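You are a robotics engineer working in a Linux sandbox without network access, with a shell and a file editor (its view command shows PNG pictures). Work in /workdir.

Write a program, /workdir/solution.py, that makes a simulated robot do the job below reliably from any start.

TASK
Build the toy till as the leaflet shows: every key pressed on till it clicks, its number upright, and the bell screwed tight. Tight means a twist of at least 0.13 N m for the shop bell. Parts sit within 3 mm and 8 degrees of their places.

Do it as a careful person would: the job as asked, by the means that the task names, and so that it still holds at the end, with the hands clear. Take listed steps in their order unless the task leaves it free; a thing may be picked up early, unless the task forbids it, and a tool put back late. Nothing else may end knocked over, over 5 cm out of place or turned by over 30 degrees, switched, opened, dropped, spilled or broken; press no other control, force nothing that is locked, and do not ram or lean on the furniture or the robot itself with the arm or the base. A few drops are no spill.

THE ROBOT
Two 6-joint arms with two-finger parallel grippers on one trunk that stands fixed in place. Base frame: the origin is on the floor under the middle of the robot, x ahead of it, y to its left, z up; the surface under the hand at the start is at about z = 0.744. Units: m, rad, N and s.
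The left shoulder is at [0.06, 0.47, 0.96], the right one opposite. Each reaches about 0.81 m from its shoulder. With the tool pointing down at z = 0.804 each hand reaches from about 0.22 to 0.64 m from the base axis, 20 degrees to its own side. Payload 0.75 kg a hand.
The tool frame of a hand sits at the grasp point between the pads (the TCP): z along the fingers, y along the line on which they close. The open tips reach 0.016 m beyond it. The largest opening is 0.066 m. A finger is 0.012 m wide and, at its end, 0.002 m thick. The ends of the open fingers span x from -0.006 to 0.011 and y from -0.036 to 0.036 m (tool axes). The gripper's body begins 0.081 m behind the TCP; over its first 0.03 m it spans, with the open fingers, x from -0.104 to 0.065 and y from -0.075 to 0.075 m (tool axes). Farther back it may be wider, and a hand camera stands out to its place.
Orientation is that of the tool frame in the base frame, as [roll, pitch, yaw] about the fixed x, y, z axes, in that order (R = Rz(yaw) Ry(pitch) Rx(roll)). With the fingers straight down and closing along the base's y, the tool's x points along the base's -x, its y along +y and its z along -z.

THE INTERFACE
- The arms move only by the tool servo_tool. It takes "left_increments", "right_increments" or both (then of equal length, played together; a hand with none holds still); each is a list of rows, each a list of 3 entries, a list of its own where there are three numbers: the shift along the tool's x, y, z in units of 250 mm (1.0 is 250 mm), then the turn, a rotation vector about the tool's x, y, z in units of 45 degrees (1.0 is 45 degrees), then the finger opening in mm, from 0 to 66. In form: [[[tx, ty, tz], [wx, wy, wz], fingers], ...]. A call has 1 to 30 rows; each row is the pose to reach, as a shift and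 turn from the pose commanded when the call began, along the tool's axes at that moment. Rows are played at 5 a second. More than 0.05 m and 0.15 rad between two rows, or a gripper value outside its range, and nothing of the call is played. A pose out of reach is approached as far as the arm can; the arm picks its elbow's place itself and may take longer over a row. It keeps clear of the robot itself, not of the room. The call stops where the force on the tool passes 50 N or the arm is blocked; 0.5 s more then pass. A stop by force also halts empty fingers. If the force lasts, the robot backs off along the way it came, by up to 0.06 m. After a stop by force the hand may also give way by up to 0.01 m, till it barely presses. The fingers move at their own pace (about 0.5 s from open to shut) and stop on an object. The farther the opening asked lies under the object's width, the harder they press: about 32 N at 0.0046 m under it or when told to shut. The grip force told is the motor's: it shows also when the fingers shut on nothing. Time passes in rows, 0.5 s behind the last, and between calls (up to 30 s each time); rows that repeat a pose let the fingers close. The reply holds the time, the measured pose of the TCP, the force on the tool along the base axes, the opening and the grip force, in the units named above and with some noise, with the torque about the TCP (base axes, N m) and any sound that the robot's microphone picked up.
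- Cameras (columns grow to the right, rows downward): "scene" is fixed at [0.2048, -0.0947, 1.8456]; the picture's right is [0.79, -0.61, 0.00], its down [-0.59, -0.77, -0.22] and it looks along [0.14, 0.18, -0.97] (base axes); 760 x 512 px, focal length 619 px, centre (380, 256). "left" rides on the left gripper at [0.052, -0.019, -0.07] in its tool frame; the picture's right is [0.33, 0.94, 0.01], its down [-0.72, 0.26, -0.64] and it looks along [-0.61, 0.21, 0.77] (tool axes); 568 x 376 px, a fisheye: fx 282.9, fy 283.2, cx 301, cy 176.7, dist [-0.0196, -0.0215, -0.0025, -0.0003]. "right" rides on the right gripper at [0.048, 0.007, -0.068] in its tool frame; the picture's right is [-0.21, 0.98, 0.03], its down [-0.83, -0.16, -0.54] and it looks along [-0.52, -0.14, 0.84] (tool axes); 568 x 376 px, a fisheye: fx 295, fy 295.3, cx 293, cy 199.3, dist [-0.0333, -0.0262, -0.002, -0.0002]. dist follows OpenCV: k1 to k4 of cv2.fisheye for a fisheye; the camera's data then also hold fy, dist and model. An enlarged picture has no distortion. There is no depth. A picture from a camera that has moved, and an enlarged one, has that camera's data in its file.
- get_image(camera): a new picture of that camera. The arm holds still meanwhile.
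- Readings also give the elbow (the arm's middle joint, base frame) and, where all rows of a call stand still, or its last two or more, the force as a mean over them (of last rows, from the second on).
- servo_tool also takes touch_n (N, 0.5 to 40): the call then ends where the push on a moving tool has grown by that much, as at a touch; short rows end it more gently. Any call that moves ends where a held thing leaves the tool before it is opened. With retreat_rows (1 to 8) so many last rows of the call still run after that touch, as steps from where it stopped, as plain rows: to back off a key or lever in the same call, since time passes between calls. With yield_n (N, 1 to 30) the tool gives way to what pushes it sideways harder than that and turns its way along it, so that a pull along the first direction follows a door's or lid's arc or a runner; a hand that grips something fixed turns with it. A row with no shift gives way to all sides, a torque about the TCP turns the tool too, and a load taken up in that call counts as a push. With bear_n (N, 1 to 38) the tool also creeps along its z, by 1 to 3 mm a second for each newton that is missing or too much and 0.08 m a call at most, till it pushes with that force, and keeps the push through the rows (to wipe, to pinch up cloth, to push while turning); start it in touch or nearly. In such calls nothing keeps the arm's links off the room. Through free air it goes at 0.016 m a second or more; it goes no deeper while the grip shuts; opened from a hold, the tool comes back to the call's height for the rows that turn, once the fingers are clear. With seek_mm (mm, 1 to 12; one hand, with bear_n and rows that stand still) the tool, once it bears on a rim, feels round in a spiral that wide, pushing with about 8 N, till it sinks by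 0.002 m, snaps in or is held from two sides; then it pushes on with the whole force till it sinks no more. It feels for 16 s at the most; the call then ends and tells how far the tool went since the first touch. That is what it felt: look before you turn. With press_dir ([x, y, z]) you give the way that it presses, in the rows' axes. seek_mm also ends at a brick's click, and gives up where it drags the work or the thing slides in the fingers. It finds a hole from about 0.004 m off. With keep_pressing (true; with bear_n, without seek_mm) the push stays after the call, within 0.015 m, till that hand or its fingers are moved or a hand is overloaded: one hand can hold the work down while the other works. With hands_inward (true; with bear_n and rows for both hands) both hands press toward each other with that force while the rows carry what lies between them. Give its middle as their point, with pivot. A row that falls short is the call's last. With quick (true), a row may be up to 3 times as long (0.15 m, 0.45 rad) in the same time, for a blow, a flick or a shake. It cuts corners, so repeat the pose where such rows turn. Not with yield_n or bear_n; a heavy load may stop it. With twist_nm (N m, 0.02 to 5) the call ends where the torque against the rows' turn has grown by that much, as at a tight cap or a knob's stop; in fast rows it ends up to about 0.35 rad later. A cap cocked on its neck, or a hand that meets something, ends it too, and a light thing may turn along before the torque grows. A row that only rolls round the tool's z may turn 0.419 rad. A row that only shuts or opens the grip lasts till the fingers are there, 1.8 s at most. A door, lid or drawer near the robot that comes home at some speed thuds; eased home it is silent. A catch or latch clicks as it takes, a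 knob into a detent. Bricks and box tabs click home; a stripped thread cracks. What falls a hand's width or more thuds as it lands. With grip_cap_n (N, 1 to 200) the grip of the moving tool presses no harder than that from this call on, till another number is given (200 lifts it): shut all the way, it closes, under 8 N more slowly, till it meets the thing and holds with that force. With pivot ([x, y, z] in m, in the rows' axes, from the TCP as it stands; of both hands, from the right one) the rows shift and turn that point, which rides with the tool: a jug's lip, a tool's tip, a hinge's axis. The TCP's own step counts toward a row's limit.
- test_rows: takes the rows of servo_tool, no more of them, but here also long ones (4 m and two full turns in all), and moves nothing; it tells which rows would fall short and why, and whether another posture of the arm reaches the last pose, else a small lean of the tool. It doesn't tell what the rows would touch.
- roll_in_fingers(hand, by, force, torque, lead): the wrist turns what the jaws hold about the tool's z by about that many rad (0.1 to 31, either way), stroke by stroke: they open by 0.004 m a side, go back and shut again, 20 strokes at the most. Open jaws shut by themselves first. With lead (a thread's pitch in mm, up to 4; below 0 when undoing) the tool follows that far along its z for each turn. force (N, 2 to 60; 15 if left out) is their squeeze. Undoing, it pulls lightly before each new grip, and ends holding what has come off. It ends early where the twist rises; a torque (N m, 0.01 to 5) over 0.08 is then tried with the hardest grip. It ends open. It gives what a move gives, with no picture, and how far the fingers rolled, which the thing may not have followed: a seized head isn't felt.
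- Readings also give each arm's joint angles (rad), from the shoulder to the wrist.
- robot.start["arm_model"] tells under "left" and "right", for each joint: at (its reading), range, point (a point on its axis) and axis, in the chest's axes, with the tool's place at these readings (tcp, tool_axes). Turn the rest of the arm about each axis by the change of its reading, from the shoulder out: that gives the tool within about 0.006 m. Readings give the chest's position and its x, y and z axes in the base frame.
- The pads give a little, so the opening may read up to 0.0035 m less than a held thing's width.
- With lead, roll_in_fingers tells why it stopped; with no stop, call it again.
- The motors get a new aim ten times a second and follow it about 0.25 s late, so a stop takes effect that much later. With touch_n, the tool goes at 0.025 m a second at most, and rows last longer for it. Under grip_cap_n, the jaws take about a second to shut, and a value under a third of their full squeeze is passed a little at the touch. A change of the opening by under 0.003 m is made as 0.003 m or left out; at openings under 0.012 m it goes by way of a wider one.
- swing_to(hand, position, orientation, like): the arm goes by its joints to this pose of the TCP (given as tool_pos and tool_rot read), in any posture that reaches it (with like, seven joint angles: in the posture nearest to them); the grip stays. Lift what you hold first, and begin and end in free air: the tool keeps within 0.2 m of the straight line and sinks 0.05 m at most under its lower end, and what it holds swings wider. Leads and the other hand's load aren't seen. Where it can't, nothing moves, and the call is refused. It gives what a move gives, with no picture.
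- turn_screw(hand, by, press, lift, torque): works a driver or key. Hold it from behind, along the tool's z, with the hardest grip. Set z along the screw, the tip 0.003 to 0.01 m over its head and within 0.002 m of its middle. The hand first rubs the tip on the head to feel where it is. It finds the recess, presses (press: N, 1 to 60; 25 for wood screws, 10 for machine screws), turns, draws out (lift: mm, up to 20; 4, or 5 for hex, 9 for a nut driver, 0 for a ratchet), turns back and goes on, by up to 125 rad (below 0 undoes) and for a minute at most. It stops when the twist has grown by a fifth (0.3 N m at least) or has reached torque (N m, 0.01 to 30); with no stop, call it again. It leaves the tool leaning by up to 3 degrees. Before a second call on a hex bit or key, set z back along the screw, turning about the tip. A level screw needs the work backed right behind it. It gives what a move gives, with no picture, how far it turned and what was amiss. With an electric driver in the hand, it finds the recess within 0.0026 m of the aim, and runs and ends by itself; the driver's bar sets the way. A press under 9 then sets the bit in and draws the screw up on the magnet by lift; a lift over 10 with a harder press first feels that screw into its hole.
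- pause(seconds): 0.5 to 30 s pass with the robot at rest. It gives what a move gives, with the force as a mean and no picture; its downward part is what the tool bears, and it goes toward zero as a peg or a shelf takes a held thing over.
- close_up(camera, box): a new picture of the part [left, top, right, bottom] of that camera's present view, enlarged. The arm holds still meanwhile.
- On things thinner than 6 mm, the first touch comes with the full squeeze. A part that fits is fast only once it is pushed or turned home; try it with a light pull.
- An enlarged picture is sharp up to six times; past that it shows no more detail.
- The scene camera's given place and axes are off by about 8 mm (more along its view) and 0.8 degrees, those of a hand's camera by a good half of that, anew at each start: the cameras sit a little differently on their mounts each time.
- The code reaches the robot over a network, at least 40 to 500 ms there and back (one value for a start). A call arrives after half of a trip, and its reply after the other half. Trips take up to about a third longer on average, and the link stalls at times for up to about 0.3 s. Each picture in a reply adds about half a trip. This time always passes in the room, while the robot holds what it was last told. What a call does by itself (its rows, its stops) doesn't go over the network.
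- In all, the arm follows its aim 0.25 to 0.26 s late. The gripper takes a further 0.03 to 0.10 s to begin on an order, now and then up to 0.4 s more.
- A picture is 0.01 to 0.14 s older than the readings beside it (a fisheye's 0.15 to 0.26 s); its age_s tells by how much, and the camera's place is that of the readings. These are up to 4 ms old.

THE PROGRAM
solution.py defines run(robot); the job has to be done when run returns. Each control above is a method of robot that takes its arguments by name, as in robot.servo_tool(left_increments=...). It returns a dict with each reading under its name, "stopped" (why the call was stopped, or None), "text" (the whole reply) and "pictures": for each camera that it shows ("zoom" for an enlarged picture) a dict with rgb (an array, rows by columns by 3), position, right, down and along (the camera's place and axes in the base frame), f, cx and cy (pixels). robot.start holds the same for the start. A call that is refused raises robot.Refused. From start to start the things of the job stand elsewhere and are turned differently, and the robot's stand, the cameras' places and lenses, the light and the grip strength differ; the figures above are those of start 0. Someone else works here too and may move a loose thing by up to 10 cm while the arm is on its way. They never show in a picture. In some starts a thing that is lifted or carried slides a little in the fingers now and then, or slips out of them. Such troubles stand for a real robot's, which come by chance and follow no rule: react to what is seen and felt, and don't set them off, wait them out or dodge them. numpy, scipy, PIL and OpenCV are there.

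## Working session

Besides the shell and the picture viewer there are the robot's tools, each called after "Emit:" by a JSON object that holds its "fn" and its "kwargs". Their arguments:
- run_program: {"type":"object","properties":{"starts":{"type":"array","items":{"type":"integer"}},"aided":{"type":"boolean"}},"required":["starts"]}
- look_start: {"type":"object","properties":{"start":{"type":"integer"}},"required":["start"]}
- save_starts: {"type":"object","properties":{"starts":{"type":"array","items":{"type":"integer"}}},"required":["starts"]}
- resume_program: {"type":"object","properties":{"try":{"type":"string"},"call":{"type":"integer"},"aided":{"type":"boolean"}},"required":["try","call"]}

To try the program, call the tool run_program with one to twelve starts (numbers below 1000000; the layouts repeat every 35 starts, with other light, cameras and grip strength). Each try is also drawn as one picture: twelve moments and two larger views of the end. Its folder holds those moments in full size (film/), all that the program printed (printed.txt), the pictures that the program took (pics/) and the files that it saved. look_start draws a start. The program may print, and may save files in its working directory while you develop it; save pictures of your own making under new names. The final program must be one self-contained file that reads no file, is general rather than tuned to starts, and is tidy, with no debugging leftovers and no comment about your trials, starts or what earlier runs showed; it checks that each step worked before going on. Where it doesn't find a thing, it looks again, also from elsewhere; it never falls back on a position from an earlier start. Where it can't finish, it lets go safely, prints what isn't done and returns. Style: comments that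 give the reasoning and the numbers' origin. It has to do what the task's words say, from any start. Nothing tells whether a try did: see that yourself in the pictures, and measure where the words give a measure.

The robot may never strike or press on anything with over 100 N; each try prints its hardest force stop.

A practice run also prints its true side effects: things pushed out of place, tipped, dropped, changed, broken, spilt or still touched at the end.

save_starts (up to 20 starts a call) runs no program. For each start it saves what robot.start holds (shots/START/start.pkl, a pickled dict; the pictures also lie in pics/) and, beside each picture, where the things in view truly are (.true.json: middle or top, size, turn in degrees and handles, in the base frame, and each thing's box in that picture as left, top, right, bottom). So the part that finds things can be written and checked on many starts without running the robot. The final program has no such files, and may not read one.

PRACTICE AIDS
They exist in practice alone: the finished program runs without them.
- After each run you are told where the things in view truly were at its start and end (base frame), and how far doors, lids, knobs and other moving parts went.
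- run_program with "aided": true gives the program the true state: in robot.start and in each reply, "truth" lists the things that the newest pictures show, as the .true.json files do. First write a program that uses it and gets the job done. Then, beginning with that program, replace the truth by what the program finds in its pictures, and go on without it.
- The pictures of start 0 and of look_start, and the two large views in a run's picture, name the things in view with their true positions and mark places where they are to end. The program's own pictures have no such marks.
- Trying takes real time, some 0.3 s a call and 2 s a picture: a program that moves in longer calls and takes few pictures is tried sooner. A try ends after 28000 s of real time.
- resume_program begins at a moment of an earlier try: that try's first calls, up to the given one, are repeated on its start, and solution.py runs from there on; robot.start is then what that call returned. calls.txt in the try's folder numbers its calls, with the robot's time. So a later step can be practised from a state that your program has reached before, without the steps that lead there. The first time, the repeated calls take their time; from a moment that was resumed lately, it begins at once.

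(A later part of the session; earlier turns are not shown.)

```bash
cd /workdir && cat src/j_build.py
```

```text
# ---------------------------------------------------------------- building

# How far (mm) each part goes from its first touch to where the hand leaves it.
DEPTHS = {**dict.fromkeys(STEMS, 10.2), **dict.fromkeys(SLOTS, 11.5), "drawer": 49.3, "bell": 7.6, "roll": 25, "post": 13, "display": 15.5}
# Aims (mm along and across the pads) for one attempt after another. Most seats guide a part in from 1.7 mm off, and
# how it sits is least sure along the pads. A round coin finds its own way along its slot, but has only 1 mm across it.
AIMS = [(0, 0), (0, 0), (2, 0), (-2, 0), (0, 1.5), (0, -1.5), (4, 0), (-4, 0)]
COIN_AIMS = [(0, across) for across in (0, 1, -1, 2, -2, 0.5, -0.5, 1.5, -1.5, 3, -3)]
PUSH_FITS = (*STEMS, "post", "display")
PRESSES = (10, 18, 27, 36)                           # N; push fits need up to 32
HOME = 1.6 * MM                                      # a part that stands out less is in place: about half of the 3 mm allowed
WOUND = -2.7                                         # a stroke on the bell turns the wrist from here to the opposite angle
TIGHT = 0.13                                         # N m, the twist asked for
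BEARING = 7                                          # N on the bell, more than the till's weight; without it, the till turns along
DOME = lathed("brown", [(17.3 * np.cos(a), 5.5 + 9.3 * np.sin(a)) for a in np.linspace(0, 1.4, 6)])


class Builder(Handler):
    """The leaflet's steps."""

    @property
    def mishaps(self):
        """What can end a step: a failed check, a refused move, or a picture that leaves a fit nothing to work on."""
        return Trouble, self.robot.Refused, ValueError, cv2.error

    def way_out(self, part):
        return self.till.pose[:3, :3] @ (-Y if part.name == "drawer" else Z)

    def standing_out(self, arm):
        """How far the held part is out of its seat."""
        return (arm.tool @ arm.held - self.seat_of(arm.part))[:3, 3] @ self.way_out(arm.part)

    def entered(self, arm):
        """Whether the held part is far enough in to stay: half way; or, as the roll's forks are open, all but 5 mm."""
        return self.standing_out(arm) < (5 if arm.part.name == "roll" else DEPTHS[arm.part.name] / 2) * MM * self.scale

    def seat_tool(self, arm, out=0.0):
        """The tool's pose with the held part so far out of its seat."""
        return shifted(self.tool_for(arm, self.seat_of(arm.part), True), out * self.way_out(arm.part))

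    def line_up(self, arm, depth, offset):
        """Brings the held part to 3 mm over its seat, measuring both with the one camera."""
        self.see_till(arm)
        self.see_held(arm)
        arm.check(arm.line(shifted(self.seat_tool(arm, depth + 3.5 * MM), offset), 0.05))
        self.see_till(arm, 2 * MM)
        self.steer(arm, shifted(self.seat_tool(arm, depth + 3 * MM), offset), 0.9 * MM, Z, 4)

    def slide_in(self, arm, force):
        """Moves the held part into its seat and presses with this force. Tells how far it still stands out."""
        arm.check(arm.line(self.seat_tool(arm), 0.02, push=-force * Z))
        note("slide_in", arm.part.name, force, inv(self.seat_of(arm.part)) @ arm.tool @ arm.held)
        return self.standing_out(arm)

    def feed_drawer(self, arm):
        """Feeds the held drawer in as one does by hand, since its play (1 mm to each side, 2.5 mm overhead) is finer than the arm's aim.

        One corner goes in first, well inside the opening and sinking till it is on the sill. That corner is laid
        against its wall, and the drawer swings straight about it. Where it catches, the camera sees the light till go along.
        """
        drawer, depth = arm.part, DEPTHS["drawer"] * self.scale
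        side = 1 if arm.near(self.seat_tool(arm))[5] > 0 else -1          # the way in which the wrist has room
        corner = np.array([75 * side, 56, 0]) * MM * self.scale

        def tool(aside, inward, up, yaw):
            R = Rz(side * yaw * DEG)
            return self.seat_of(drawer) @ pose(corner - R @ corner + np.array([side * aside, inward - depth, up]) * MM, R) @ inv(arm.held)

        def goes(speed, *stops):
            """Moves by these stops (mm and degrees), and tells how far in the first and the other corner then are."""
            for stop in stops:
                arm.check(arm.line(tool(*stop), speed, learn=False))
            self.see_till(arm, 0.012)
            self.see_held(arm)
            note("feed", inv(self.seat_of(drawer)) @ arm.tool @ arm.held)
            corners = corner * [[1, 1, 1], [-1, 1, 1]]
            return (apply(inv(self.seat_of(drawer)) @ arm.tool @ arm.held, corners) - corners)[:, 1] / MM + depth

        def shoved():
            return norm((self.till.pose - self.route[-1])[:2, 3]) > 0.04          # pushed any farther, the till may shove other things

        def slides(inward=10, up=0):
            """Pushes on by stages. A drawer that sticks turns the till and wedges itself; so it is eased back and straightened."""
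            for _ in range(5):
                aim = min(inward + 22, depth)
                inward = goes(0.025, (0, aim, up, 0)).mean()
                if inward > depth - 6:
                    return True
                if inward < aim - 6:
                    up = 1.2 - up
                    goes(0.02, (0, inward - 4, up, 0))
                if inward < 14 or shoved():
                    break
            return False

        if not drawer.tried and not self.see_held(arm):
            raise Trouble("the drawer sits askew in the fingers")
        self.travel(arm, tool(-4, -20, 3, 5))
        goes(0.03)
        for up in (2.5, 4, 0.5, 2.5):
            goes(0.03, (-4, -4, up, 5))
            self.steer(arm, tool(-4, -3, up, 5), 1.5 * MM, self.way_out(drawer))
            if goes(0.005, (-4, 3, up, 5), (-4, 8, -3, 5))[0] > 3 and goes(0.012, (4, 7, 0, 5), (4, 10, 0, 0))[1] > 3 and slides():
                return
            goes(0.04, (0, -6, 1, 2))
            if shoved():
                break
        raise Trouble("the drawer doesn't go into the till")

    def enter(self, arm):
        """Lowers the held part into its seat. Where it meets the rim, aims again, at last a little to each side."""
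        part = arm.part
        depth = DEPTHS[part.name] * MM * self.scale
        self.travel(arm, self.seat_tool(arm, depth + 0.022))
        for along, across in COIN_AIMS if part.name in SLOTS else AIMS:
            self.line_up(arm, depth, (along * np.cross(Z, arm.tool[:3, 1]) + across * arm.tool[:3, 1]) * MM)
            if depth / 2 < self.slide_in(arm, 2) < depth - 2 * MM:
                self.slide_in(arm, 8)
            if self.entered(arm):
                return
            arm.check(arm.line(raised(arm.tool, depth + 0.015 - self.standing_out(arm)), 0.05))
        raise Trouble(f"the {part} doesn't go into its seat")

    def place(self, part):
        """Takes a part to its seat, presses it in if it is a push fit, and lets go."""
        if part.name in ("drawer", "bell", *STEMS):  # later, no stem is free to carry the till by
            self.site = None if self.stranded(part) else self.site
            if self.site is None or self.strayed > 1:
                self.bring_till()
        if self.astray(part) and part.name not in SLOTS:           # how it leans isn't sure; on the table it rights itself
            self.fetch(part, park=True)
        arm = self.fetch(part)
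        checkpoint(self, "held " + part.name)
        arm.heard = ""
        (self.feed_drawer if part.name == "drawer" else self.enter)(arm)
        for force in PRESSES if part.name in PUSH_FITS else ():
            if "snap" in arm.heard or (self.slide_in(arm, force) < MM and part.name not in STEMS):
                break
        # A key that hasn't clicked may have slid up in the fingers instead of down its stem.
        if part.name in STEMS and "snap" not in arm.heard and not (self.see_held(arm) and abs(self.standing_out(arm)) < 4 * MM):
            raise Trouble(f"the {part} is not on its stem")
        part.on = self.till
        self.let_go(arm, self.seat_of(part), 3 * MM)
        part.clicked = "snap" in arm.heard           # a key that the fingers held askew clicks only as they open

    def proud(self, arm, part):
        """How far a part on the till stands out of its place, the one way in which its seat leaves it free; infinite if it isn't seen."""
        self.see_till(arm)
        place, way = self.till.pose @ part.place, self.way_out(part)
        pic = arm.look_at(apply(part.pose, part.middle), part.radius + 0.02)
        others, guesses = self.hiding(pic, [part]), [(part.solids, out) for out in (0, 3, 6, 10)]
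        if part.name == "bell":                      # its skirt mirrors the deck, so only the dome shows
            guesses = [([DOME.resized(self.scale)], out) for out in (0, 2, 4, 6, 8)]
        if part.name == "drawer":                    # and of a drawer that is nearly shut, only the knob
            knob = [solid.moved(np.eye(4), solid.look == "blue") for solid in part.solids]
            guesses = [(knob, out) for out in range(0, 80, 4)] + [(part.solids, out) for out in range(40, 104, 4)]
        tilt = 0.003 if part.name in STEMS else 0.02
        spread = 4 * MM * np.abs(way @ place[:3, :3]) + 0.3 * MM + X * 1.5 * MM * (part.name in ("roll", "drawer"))
        fit = max((fit_shape(pic, solids, inv(pic.pose) @ shifted(place, out * MM * way), belief([*spread, tilt, tilt, 0.03]),
                             0.7 * MM, others, 0.3 * MM) for solids, out in guesses), key=lambda f: f.share)
        note("proud", part.name, fit.share, inv(place) @ pic.pose @ fit.T)
        if fit.share < 0.7 or part.name in STEMS and norm((pic.pose @ fit.T - place)[:2, 3]) > 2 * MM:
            return np.inf
        part.pose = pic.pose @ fit.T
        return (part.pose - place)[:3, 3] @ way

    def measure(self, part):
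        """proud, from where the hand is or else from other sides; a doubtful case gets a second view."""
        outs = [self.proud(self.arms[self.busy], part)]
        for spin, side in ((0, 0), (70, 20), (-70, -20), (150, 0)):
            point = apply(part.pose, part.middle - Y * 0.06 * (part.name == "drawer"))
            arm = self.nearest_arm(point)
            if np.isfinite(outs).sum() < 1 + (HOME < min(outs) < 5 * HOME) and self.view_from(arm, point, 0.22, spin * DEG, side * DEG, 20 * DEG):
                outs.append(self.proud(arm, part))
        if np.isfinite(min(outs)) or part.clicked:   # where the camera fails, the click has to do
            return np.nan_to_num(min(outs), posinf=0)
        part.lose()
        raise Trouble(f"the {part} is not seen in its seat")

    def poke(self, part, point, poses):
        """The arm, and its tool's pose in the part's frame, that best has shut fingertips at a point of the part."""
        turned = [Rx(a * DEG) @ Ry(b * DEG) @ Rz(c * 90 * DEG) @ DOWN for a in range(-24, 33, 8) for b in range(-24, 25, 8) for c in range(4)]
        tools = np.array([pose(np.array(point) * MM * self.scale - R @ FINGERTIP, R) for R in turned])
        costs = np.array([self.holds(arm, part, np.array(poses), self.obstacles(part), True, (tools, np.full(len(tools), -LEEWAY)))[0].sum(0)
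                          for arm in self.arms.values()])
        k, best = np.unravel_index(costs.argmin(), costs.shape)
        note("poke", HANDS[k], costs.min(), tools[best])
        if np.isinf(costs.min()):
            raise Trouble(f"no hand reaches the {part}")
        arm = self.arms[HANDS[k]]
        return arm, inv(poses[0]) @ self.holds(arm, part, poses[0][None], [], True, (tools[best][None], np.zeros(1)))[1][0, 0]

    def push_home(self, part, force):
        """Pushes with shut fingertips: on the drawer's knob till the till itself gives way by some mm; else on the part's top."""
        drawer = part.name == "drawer"
        point = (0, -82, 12) if drawer else (0, 0, part.points[:, 2].max() / MM / self.scale)
        arm, tool = self.poke(part, point, [part.pose, self.till.pose @ part.place])
        before = 0.012 * self.way_out(part)
        arm.opening, arm.heard = OPEN, ""
        self.travel(arm, shifted(part.pose @ tool, before + 0.04 * Z))
        self.see_till(arm)
        arm.grip(0)
        arm.check(arm.line(shifted(part.pose @ tool, before), 0.06))
        home = self.till.pose @ part.place @ tool
        if drawer:
            arm.check(arm.line(shifted(home, -0.4 * before), 0.03, learn=False))
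        else:
            arm.check(arm.line(home, 0.02, push=-force * Z))
        arm.check(arm.line(shifted(arm.tool, before), 0.05))
        part.clicked |= "snap" in arm.heard
        arm.rise(HOVER)
        arm.grip(OPEN)

    @staticmethod
    def bear(arm, force):
        """Presses down with about this force from where the tool is; with 0, rests there. The wrist keeps its twist."""
        beyond = arm.beyond(-force * Z)
        aim = arm.q + arm.lead(arm.q, np.clip(beyond / 0.002, -1, 1)) + beyond
        arm.check(arm.play([np.r_[aim[:5], arm.aim[5]]] * 2))

    @staticmethod
    def twist(arm, by, step, **options):
        """Rolls the wrist clockwise, so much a row. Tells why it was stopped, if it was, and the twist then read."""
        stopped = arm.play([arm.aim + np.eye(6)[5] * angle for angle in np.r_[np.arange(step, by, step), by, by]], **options)
        return stopped, arm.reply[arm.hand + "_wrist_torque"][2]

    def stroke(self, arm, idle):
        """Turns the gripped bell through the wrist's range, noting the idle twists. Tells whether it met its seat."""
        self.bear(arm, BEARING)
        for _ in range(6):
            stopped, twist = self.twist(arm, -WOUND / 3, 0.1, twist_nm=0.12)
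            if stopped or twist > np.median(idle) + 0.12 or arm.gap < arm.span - 2.5 * MM:
                return True
            idle.append(twist)
        return False

    def tighten(self, arm, idle):
        """Twists the seated bell on by small steps. Tells the twist reached.

        At 20 N m a rad, a step adds 0.1 N m at the most. A reading is good to 0.04 N m, so the twist is taken
        well past the one asked for; where the pads slip before that, many readings are averaged.
        """
        self.bear(arm, BEARING)
        twists = [0.0] * 3
        while np.mean(twists[-4:]) < TIGHT + 0.07:
            if len(twists) > 100 or arm.gap < arm.span - 2.5 * MM:
                return np.mean(twists[-20:])
            twists.append(self.twist(arm, 0.005, 0.005)[1] - idle)
            note("tighten", [twists[-1] + idle], idle)
        return np.mean(twists[-4:])

    def screw_bell(self, bell):
        """Screws the bell down, stroke by stroke. The twist read while it runs freely is the wrist's own friction."""
        self.measure(bell)
        costs, tools = zip(*[self.holds(arm, bell, self.seat_of(bell)[None], [], True) for arm in self.arms.values()])
        k, _, best = np.unravel_index(np.argmin(costs), np.shape(costs))
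        if np.isinf(np.min(costs)):
            raise Trouble("no hand reaches the bell")
        arm, grasp, idle = self.arms[HANDS[k]], inv(self.seat_of(bell)) @ tools[k][0, best], [0.1]

        def wound_back(height):
            upright = levelled(self.till.pose @ bell.place, (self.till.pose @ bell.place)[2, 3] + height)
            return arm.chain.fk(np.r_[arm.near(upright @ grasp)[:5], WOUND])

        arm.opening = bell.widths[0] + 0.014
        self.travel(arm, wound_back(0.03))
        for _ in range(12):                          # the thread has four turns, which take five strokes
            height = self.proud(arm, bell)
            if np.isinf(height):
                raise Trouble("the bell is not seen on its stud")
            arm.check(arm.line(wound_back(height), 0.05))
            self.steer(arm, wound_back(height), 0.8 * MM)
            arm.check(arm.grip(0, 2))
            arm.span = bell.widths[0] - 2 * MM       # the pads give that much; a smaller gap means that they are slipping off
            twist = self.stroke(arm, idle) and self.tighten(arm, np.median(idle))
            self.bear(arm, 0)
            arm.grip(bell.widths[0] + 0.014, 2)
            if twist > TIGHT + 0.015:
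                arm.rise(HOVER)
                if self.measure(bell) > HOME:
                    raise Trouble("the bell binds before it is down")
                bell.clicked = True
                return print(f"bell: tightened with {twist:.2f} N m")
            if not arm.aim_known:
                arm.rise(0.03)
                self.travel(arm, wound_back(0.03))
            arm.check(arm.follow([[np.r_[arm.angles[:5], WOUND]]]))
        raise Trouble("the bell doesn't get tight")

    def fit(self, part):
        """One step of the leaflet, from whatever state an earlier attempt has left."""
        if part.on is not self.till:
            self.place(part)
        if part.name == "bell" and not part.clicked:
            self.screw_bell(part)
        home = HOME * (2 if part.name in (*SLOTS, "roll") else 1)         # these have play, which makes them seem higher
        for force in (*PRESSES[1:], None):
            out = self.measure(part)
            # A key's click tells more than the camera. Once a part has been pushed as hard as any needs,
            # a click that wasn't heard or 1 mm of error in the measure doesn't count.
            if (part.clicked if part.name in STEMS else out < home) or not force and out < home + MM * (part.name not in STEMS):
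                part.pose = self.till.pose @ part.place if part.name in PUSH_FITS else part.pose
                return
            if force:
                self.push_home(part, force if part.name in PUSH_FITS else 3)
        raise Trouble(f"the {part} stands out of its place")

    def inspect(self, part):
        point = apply(part.pose, part.middle - Y * 0.06 * (part.name == "drawer"))
        self.view_from(self.nearest_arm(point), point, 0.22, 0, 0, 20 * DEG)
        self.fit(part)

    def persist(self, step, *arguments):
        """Does a step; after a trouble, sorts things out and tries again, unless the troubles keep coming."""
        troubles = []
        while True:
            try:
                if troubles:
                    self.recover()
                return step(*arguments)
            except self.mishaps as trouble:
                note("TROUBLE", trouble, "" if isinstance(trouble, Trouble) else _tb.format_exc())
                troubles.append(str(trouble))
                if troubles.count(troubles[-1]) == 6 or len(troubles) == 14:
                    raise
                print(trouble)

    def build(self):
        self.measure_up()
        self.persist(self.survey)
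        self.persist(self.bring_till)
        for part in self.pieces:
            checkpoint(self, "before " + part.name)
            self.persist(self.fit, part)
            part.done = True
        checkpoint(self, "built")
        for part in self.pieces:                     # what has no catch may have been knocked since it went in
            if not part.clicked:
                part.done = False
                self.persist(self.inspect, part)
                part.done = True

    def retire(self):
        """Lays down what is still held, and folds both arms away."""
        for arm in sorted(self.arms.values(), key=lambda a: a.hand != self.busy):
            try:
                if arm.part:
                    self.recover()
                if arm.hand == self.busy:
                    arm.grip(max(arm.opening, arm.gap + LEEWAY))
                    self.travel(arm, arm.chain.fk(REST))
            except self.mishaps as trouble:
                print(trouble)


def run(robot):
    builder = Builder(robot)
    try:
        builder.build()
        print("The till is built.")
    except builder.mishaps as trouble:
        print(f"Stopped: {trouble}. Not done:", ", ".join(str(part) for part in builder.pieces if not part.done) or "all of it")
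    finally:
        builder.retire()
```

```bash
cd /workdir && cat src/g_cell.py
```

```text
# ---------------------------------------------------------------- the work cell

def lookout(arm, target, distance, lean, spin, side=0.0):
    """The tool's pose that shows a point just beside the fingertips, from so far away.

    lean tips the fingers away from the shoulder, side tips them sideways, spin turns the wrist.
    """
    away = target - arm.chain.shoulder
    R = Rz(np.arctan2(away[1], away[0])) @ Ry(-lean) @ Rx(side) @ Rz(spin) @ DOWN
    camera = arm.chain.mount[:3, 3]
    return pose(target - R @ (camera + distance * unit([-0.25, -2 * camera[1], 1])), R)


CELL, CORNER, GRID = 2 * MM, np.array([-0.1, -0.9]), (550, 900)      # the map of the table: a cell's size, origin, cells
LOOKOUTS = [(x, y) for k, y in enumerate((0.53, 0.32, 0.11)) for x in (0.29, 0.47, 0.65)[::(-1) ** k]]
ROBOT = [block(None, 560, 1300, 0, 832, 0, -100)] + [block(None, 190, 190, 0, 1030, 60, 50, y) for y in (-470, 470)]


def cells_of(points):
    index = np.clip(np.rint((points[..., :2] - CORNER) / CELL).astype(int), 0, np.array(GRID) - 1)
    return index[..., 0], index[..., 1]


def disc(radius):
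    return cv2.getStructuringElement(cv2.MORPH_ELLIPSE, (2 * round(radius / CELL) + 1,) * 2)


def stamp(grid, points, value):
    """Fills the cells under the convex hull of the points."""
    cv2.fillConvexPoly(grid, cv2.convexHull(np.int32(np.stack(cells_of(points)[::-1], -1))), float(value))
    return grid


class Cell:
    """What is known of the table, the till and the parts, and the means to look at them."""

    def __init__(self, robot):
        self.robot = robot
        self.arms = {hand: Arm(robot, hand) for hand in HANDS}
        self.arms["left"].other, self.arms["right"].other = self.arms["right"], self.arms["left"]
        self.table, self.scale = 0.744, 1.0          # the task's rough height, until measured
        self.parts, self.busy = {}, None
        self.floor = self.clutter = None             # maps: where there is table; how high other things stand
        self.towers = None                           # the same for the carton and the leaflet alone, with a margin
        self.spins = np.array([40, -30, 5]) * DEG    # the wrist's angles for searching; the fingers hide other ground at each

    @property
    def till(self):
        return self.parts["till"]

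    @property
    def pieces(self):
        return list(self.parts.values())[2:]

    @property
    def loose(self):
        """The pieces that have been found and are not yet on the till."""
        return [part for part in self.pieces if part.pose is not None and part.on is not self.till]

    @property
    def seated(self):
        return [part for part in self.pieces if part.on is self.till]

    def put(self, carrier, T):
        """Notes a new pose of a thing, and of what rides on it."""
        for part in self.pieces:
            if part.on is carrier:
                part.pose = T @ inv(carrier.pose) @ part.pose
        carrier.pose = T

    def astray(self, part):
        """Whether a part lies loose on the till, where it may lean on a stem."""
        return part.on is None and apply(part.pose, part.points)[:, 2].min() > self.table + 0.03

    def bodies(self, but=(), seen_from=np.eye(4)):
        return [(p.solids, inv(seen_from) @ p.pose) for p in self.parts.values() if p.pose is not None and p not in but]

    def hiding(self, pic, but):
        return pic.fingers + self.bodies(but, pic.pose)

    def heights(self, but=()):
        """The map of the highest known thing over each cell. A top keeps the slope it is seen with: a degree is 4 mm across the till."""
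        grid = np.full(GRID, self.table, np.float32)
        for solids, T in self.bodies(but) + [(ROBOT, np.eye(4))]:
            up = T[:3, 2] if T[2, 2] > 0.99 else Z
            for points in (apply(T, solid.points) for solid in solids):
                j, i = cv2.findNonZero(stamp(np.zeros(GRID, np.uint8), points, 1)).reshape(-1, 2).T
                grid[i, j] = np.maximum(grid[i, j], (np.max(points @ up) - (CORNER + np.c_[i, j] * CELL) @ up[:2]) / up[2])
        return grid

    def travel(self, arm, target, speed=0.3):
        """Takes the tool, with what it holds, to a pose: by the lowest arch that clears everything."""
        if self.busy not in (None, arm.hand):
            other = self.arms[self.busy]
            self.travel(other, other.chain.fk(REST))
        self.busy = arm.hand
        if not arm.aim_known:
            arm.swing(arm.near(raised(arm.tool, 0.01)))
        points = np.vstack([arm.hull(arm.gap)] + ([apply(arm.held, edge_points(arm.part.solids[:1]))] if arm.part else []))
        heights = cv2.dilate(np.max([self.heights([arm.part]), self.clutter, self.towers], 0), disc(8 * MM))
        ends, best = (arm.tool, target), (np.inf, None)
        for rise in np.arange(0, 0.27, 0.03):
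            top = min(T[2, 3] for T in ends) + rise
            stops = [arm.angles] + [arm.near(raised(T, max(0, top - T[2, 3]))) for T in ends] + [arm.near(target)]
            path = np.vstack([np.linspace(a, b, 2 + int(np.abs(a - b).max() / 0.04)) for a, b in zip(stops, stops[1:])])
            clouds = np.array([apply(arm.chain.fk(q), points) for q in path])
            dips = np.maximum(heights[cells_of(clouds)] + 15 * MM - clouds[..., 2], 0).sum(1)
            # Near its two ends the tool may be as close to things as it is at these.
            near_end = np.min([norm(clouds[..., :2] - clouds[k, :, :2]).max(1) for k in (0, -1)], 0) < 6 * MM
            best = min(best, (np.max(dips * ~near_end) + 0.01 * rise, stops), key=lambda b: b[0])
            if best[0] <= 0.01 * rise:
                break
        arm.check(arm.follow([[stop] for stop in best[1][1:]], speed))

    def view_from(self, arm, point, distance, spin=0.0, side=0.0, lean=-10 * DEG):
        """Takes an empty hand to where it sees the point, leaning no more than its reach needs."""
        views = np.array([lookout(arm, point, distance, lean + more * DEG, spin, side) for more in range(0, 70, 4)])
        clouds = np.array([apply(T, arm.hull(OPEN)) for T in views])
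        heights = cv2.dilate(np.max([self.heights(), self.clutter, self.towers], 0), disc(0.015))
        ok = arm.chain.ik_many(views, 0.01)[1] & np.all(clouds[..., 2] > heights[cells_of(clouds)] + 0.02, 1)
        if ok.any():
            arm.opening = OPEN
            self.travel(arm, views[ok][0])
        return ok.any()

    def nearest_arm(self, point):
        return min(self.arms.values(), key=lambda arm: norm(point - arm.chain.shoulder) - 0.1 * (arm.hand == self.busy))

    def built(self, pic):
        """The solids of the till and of the parts on it, in the till's frame.

        The drawer's front, and any side seen so aslant that it mirrors the table, would give false edges; they are masked.
        """
        camera = (inv(self.till.pose) @ pic.pose)[:3, 3]
        masks = [mask.resized(self.scale) for mask in SIDES
                 if mask is SIDES[0] or 0 < (camera - mask.middle * self.scale)[:2] @ unit(mask.middle[:2]) < 0.4 * camera[2]]
        return self.till.solids + masks + [solid.moved(inv(self.till.pose) @ part.pose, part.name in STEMS)
                                           for part in self.seated for solid in part.solids]

    def find_till_again(self):
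        """Looks for the till from above, wherever about its last place it may now stand."""
        till = self.till
        for spin, arm in itertools.product((0, 60 * DEG), sorted(self.arms.values(), key=lambda a: a.hand != self.busy)):
            if self.view_from(arm, till.pose[:3, 3], 0.38, spin):
                pic = arm.look_at(till.pose[:3, 3], 0.27)
                T, share = settle(pic, self.built(pic), till.pose, pic.fingers, 0.012)
                if share < 0.8:
                    fit = find_till(pic, self.table, self.built(pic))
                    if fit.share > share:
                        T, share = settle(pic, self.built(pic), levelled(pic.pose @ fit.T, self.table), pic.fingers, 8 * MM)
                note("find_till_again", share, T)
                if share > 0.7:
                    return self.put(till, T)
        raise Trouble("the till is not to be seen")

    def examine(self, arm, spot, level, length, candidates, fallen):
        """Takes a close picture of a spot, and notes a candidate that is seen there better than it was before."""
        if candidates[0].colour == "brown" and self.clutter[cells_of(spot)] > self.table + MM:
            return                                   # a wooden stand has a coin's colour, and edges enough
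        pic = arm.look_at(spot, 1.6 * max(part.radius for part in candidates) + 0.015)
        unsure = [p for p in self.parts.values() if p.score < SURE or p.on in candidates]
        others = self.hiding(pic, unsure)
        score, T, part = identify(pic, spot, length, level, candidates, others, fallen, level > self.table)
        note("identify", spot, length, part.name, score)
        if part.name == "rack":                      # the rack counts as found when its coins are
            for coin, share, P in coins_in_rack(pic, self.parts, T, others) if score > 0.85 else ():
                if share > coin.score and coin.on is not self.till:
                    coin.pose, coin.score, coin.on, part.pose = P, share, part, T
            part.score = min(self.parts[name].score for name in SLOTS)
        elif score >= SURE or score > part.score and not any(overlap(apply(T, 0.8 * part.points), apply(P, solids[0].points))
                                                             for solids, P in self.bodies(unsure + [self.till] * int(level > self.table))):
            part.pose, part.score, part.on = T, score, None

    def look_round(self, arm, point, wanted, fallen=False):
        """Takes a wide picture, and a closer one of each patch in it that may be a wanted part."""
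        view = Overview(arm.look_at(point, 0.18), self.table)
        for colour in ("yellow", "blue", "green", "wood", "brown", "grey", "chrome"):
            open_ = [part for part in wanted if part.score < SURE]
            for pixel, length in list(view.patches(colour, self.bodies(open_, view.pic.pose))):
                candidates = [part for part in open_ if part.colour == colour and part.score < SURE
                              and (1.2 if colour == "wood" else 0.4) * part.radius < length < 2 * part.radius + 0.025]
                if candidates:
                    self.examine(arm, on_level(view.pic, pixel, self.table + 0.015), self.table, length, candidates, fallen)
        return view

    def comb(self, arm, view, part):
        """Tries the part's outline on everything unexplained on the table, and on all of its colour that has fallen on the till."""
        pic, others = view.pic, self.hiding(view.pic, [part])
        deck = apply(self.till.pose, np.mgrid[-96:97:16, -72:73:16, DECK + 4:DECK + 5].reshape(3, -1).T * MM * self.scale)
        alike = np.isin(view.tints, TINTS[part.colour]) & ~view.covered(self.hiding(pic, [part, self.till, self.parts["drawer"]]), 2)
        places = [(pixel, self.table) for pixel in view.unexplained(others)]
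        places += [(pic.pixels(apply(inv(pic.pose), spot + 8 * MM * Z)), spot[2]) for spot in deck[view.shows(alike, deck + 8 * MM * Z)]]
        fits = [(*locate(pic, part, pixel, 0.015, level, part.rests, others, level > self.table), level) for pixel, level in places]
        for T, share, level in sorted(fits, key=lambda f: -f[1])[:4]:
            if share > 0.6 and part.score < SURE:
                self.examine(arm, apply(T, part.middle), level, 2 * part.radius, [part], True)

    def find(self, part, near=None):
        """Looks for a part: from several sides about a point, or about a doubtful sighting; else all over the table."""
        part.lose()
        wanted = [part]
        if part.name in SLOTS:
            wanted.append(self.parts["rack"])
            wanted[1].score = 0.0

        def look(point, *stance):
            arm = self.nearest_arm(point)
            if part.score >= SURE or not self.view_from(arm, point, *stance):
                return False
            view = self.look_round(arm, point, wanted, True)
            if part.score < LIKELY and part.name != "drawer":            # its colour can't be missed
                self.comb(arm, view, part)
            return True

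        def circle_round(point):
            for distance, spin, side, lean in ((0.34, 0, 0, -10), (0.24, 70, 20, 10), (0.24, -70, -20, 10), (0.24, 150, 0, -15)):
                look(point if part.score < LIKELY else part.pose[:3, 3], distance, spin * DEG, side * DEG, lean * DEG)

        points = [np.array([x, y * side, self.table]) for side in (1, -1) for x, y in LOOKOUTS]
        if near is not None:
            points.sort(key=lambda point: norm(point - near))
            circle_round(np.r_[near[:2], self.table])
        for point in points:
            best = part.score
            if best < LIKELY and any(look(point, 0.3, spin) for spin in self.spins) and part.score > best:
                circle_round(part.pose[:3, 3])
        if part.score < SURE:
            self.spins = np.roll(self.spins, -1)
        note("find", part.name, part.score, part.pose)
        if part.pose is None:
            for other in self.loose if near is not None else ():         # it may have been taken for one of these
                if norm((other.pose[:3, 3] - near)[:2]) < part.radius + other.radius:
                    other.lose()
            raise Trouble(f"the {part} is not to be found")

    def survey(self):
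        """Looks over the whole table for the parts, for bare table, and for what else stands there."""
        self.clutter = self.towers = np.full(GRID, self.table + 0.12, np.float32)
        views = []
        for arm in self.arms.values():
            for x, y in LOOKOUTS:
                point = np.array([x, y * np.sign(arm.chain.shoulder[1]), self.table])
                if self.view_from(arm, point, 0.38):
                    views.append(self.look_round(arm, point, [p for p in self.parts.values() if p.name not in SLOTS]))
                    views[-1].pic.forget()
        self.find_till_again()
        self.map_table(views)
        checkpoint(self, "surveyed")
        for part in self.pieces:
            if part.score < SURE:
                self.find(part, None if part.pose is None else part.pose[:3, 3])
        self.map_table(views)

    def map_table(self, views):
        """Table is where any view shows it. Wood, card and paper stand where none does, as high as no view sees past."""
        shape = np.array(GRID) // 2
        ground = np.c_[CORNER + (np.indices(shape).reshape(2, -1).T + 0.25) * 2 * CELL, np.full(shape.prod(), self.table)]
        bare = np.any([view.shows(view.bare, ground) for view in views], 0)
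        known = [view.covered(self.bodies((), view.pic.pose), 3) & ~view.hidden for view in views]
        stuff = ~bare & np.any([view.shows(view.stuff & ~mask, ground) for view, mask in zip(views, known)], 0)
        tops = np.full(stuff.sum(), 0.2)
        for level in (0.16, 0.12, 0.09, 0.07, 0.055, 0.04, 0.03, 0.02, 0.01):
            points = ground[stuff] + [0, 0, level]
            for view, mask in zip(views, known):
                tops[view.shows(view.bare | (mask & (level > 0.05)), points)] = level
        clutter = np.zeros(len(ground), np.float32)
        clutter[stuff] = tops
        clutter = cv2.morphologyEx(clutter.reshape(shape), cv2.MORPH_OPEN, np.ones((3, 3)))
        labels = cv2.connectedComponents(np.uint8(clutter > 0))[1]
        size = np.sqrt(np.bincount(labels.ravel()))[labels] * 2 * CELL
        clutter[size < 0.042] = 0                    # smaller than any stand: glare, or a part
        towers = np.float32(0.28) * (clutter > 0.1) * (size > 0.12)       # too wide to see past; the carton on its end is that high
        self.clutter, towers = (np.float32(self.table) + grid.repeat(2, 0).repeat(2, 1) for grid in (clutter, towers))
        self.towers = cv2.dilate(towers, disc(0.012))                     # what the map and the hand may be off together
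        floor = np.uint8(bare.reshape(shape).repeat(2, 0).repeat(2, 1))
        for part in self.parts.values():
            if part.pose is not None:
                stamp(floor, apply(part.pose, part.points), 1)
        self.floor = (cv2.morphologyEx(floor, cv2.MORPH_CLOSE, disc(0.024)) > 0) & (self.clutter < self.table + MM)

    def first_sight(self, arm):
        """The till's fit from a high lookout over the middle of the table, or from beside that."""
        side = np.sign(arm.chain.shoulder[1])
        for spin, (x, y) in itertools.product((0, 50, -50), ((0.5, 0), (0.5, -0.15 * side), (0.5, 0.15 * side), (0.6, 0), (0.35, 0))):
            for lean in np.arange(15, 60, 5) * DEG:
                angles = arm.chain.ik(lookout(arm, np.array([x, y, self.table]), 0.46, lean, spin * DEG), 0.01)
                if angles is not None:
                    arm.swing(angles)
                    pic = arm.look_at(np.array([x, y, self.table]), 0.36)
                    fit = find_till(pic, self.table)
                    if fit.share > 0.7:
                        return pic.pose @ fit.T
                    break
        raise Trouble("the till is not to be seen")

    def circle_till(self, arm):
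        """Looks at the till from varied postures, and at the fingers. Gives the sightings, and the best fit of the fingers."""
        till, sightings, fingers = self.first_sight(arm), [], Fit(None)
        for distance, lean, spin, side in ((0.38, 25, -120, 10), (0.25, 0, -70, -20), (0.36, 50, -25, 20), (0.25, 0, 0, 0),
                                           (0.40, 20, 35, -25), (0.25, 10, 80, 20), (0.30, 40, 130, -10)):
            middle = apply(till, [0, 0, DECK * MM])
            views = [lookout(arm, middle, distance, (lean + more) * DEG, spin * DEG, side * DEG) for more in range(0, 45, 5)]
            angles, ok = arm.chain.ik_many(np.array(views), 0.02)
            ok &= np.array([apply(T, FINGERTIP)[2] for T in views]) > self.table + 0.125
            if not ok.any():
                continue
            arm.follow([angles[ok][:1]])
            pic = arm.look(apply(till, TILL[0].points * 1.25))
            fit = Fit(inv(pic.pose) @ till)
            for reach, slack in ((0.05, 2 * MM), (0.012, MM), (0.003, 0.25 * MM)):
                fit = fit_shape(pic, TILL, fit.T, belief([0.03] * 3 + [0.1] * 3), reach, pic.fingers, slack)
            if fit.share < 0.75:
                fit = find_till(pic, till[2, 3])
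            if fit.share > 0.75:
                sightings.append((arm.hand, arm.q, fit))
                till = pic.pose @ fit.T
            if fingers.share < 0.97:
                fingers = max(self.see_fingers(arm), fingers, key=lambda f: f.share)
                arm.chain.mount = inv(fingers.T)
        arm.follow([[REST]])
        return sightings, fingers

    def measure_up(self):
        """Calibrates both arms on the till. Its views agree to a misfit of 1 or so, unless it has been moved between them."""
        chains = {hand: arm.chain for hand, arm in self.arms.items()}
        for allowed in (1.3, 1.8, 2.5):
            for arm in self.arms.values():
                arm.chain.offsets, arm.chain.mount = np.zeros(6), arm.chain.told_mount
                arm.swing(REST)
            sightings, fingers = zip(*map(self.circle_till, self.arms.values()))
            if min(map(len, sightings)) < 4 or min(fit.share for fit in fingers) < 0.85:
                continue
            hand, q, fit = sightings[-1][-1]
            till = levelled(chains[hand].fk(q) @ chains[hand].mount @ fit.T, self.table)
            till, scale, misfit = calibrate(chains, sum(sightings, []), dict(zip(HANDS, fingers)), till)
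            note("calibrated", list(map(len, sightings)), scale, misfit, till, [c.offsets * 1e3 for c in chains.values()])
            if misfit < allowed:
                self.parts, self.scale, self.table = kit(scale), scale, till[2, 3]
                self.till.pose, self.till.score = till, 1.0
                return
        raise Trouble("the cameras could not be calibrated")

    @staticmethod
    def see_fingers(arm):
        pic = arm.look_at(apply(arm.tool, FINGERTIP / 2), 0.058)
        solids = [s.moved(pose([0, side * arm.gap / 2, 0])) for side in (1, -1) for s in FINGERS[side]]
        fits = []
        for depth in (-9 * MM, 0, 9 * MM):           # only the short tips tell the depth, so start from several
            fit = Fit(inv(nudge(arm.chain.told_mount, [0, 0, depth, 0, 0, 0])))
            for reach, slack in ((0.015, MM), (0.003, 0.4 * MM), (0.001, 0.15 * MM)):
                guess = pose(fit.T[:3, 3], arm.chain.told_mount[:3, :3].T)
                fit = fit_shape(pic, solids, guess, belief([0.01] * 3 + [0.007] * 3), reach, slack=slack)
            fits.append(fit)
        return max(fits, key=lambda f: f.share)
```

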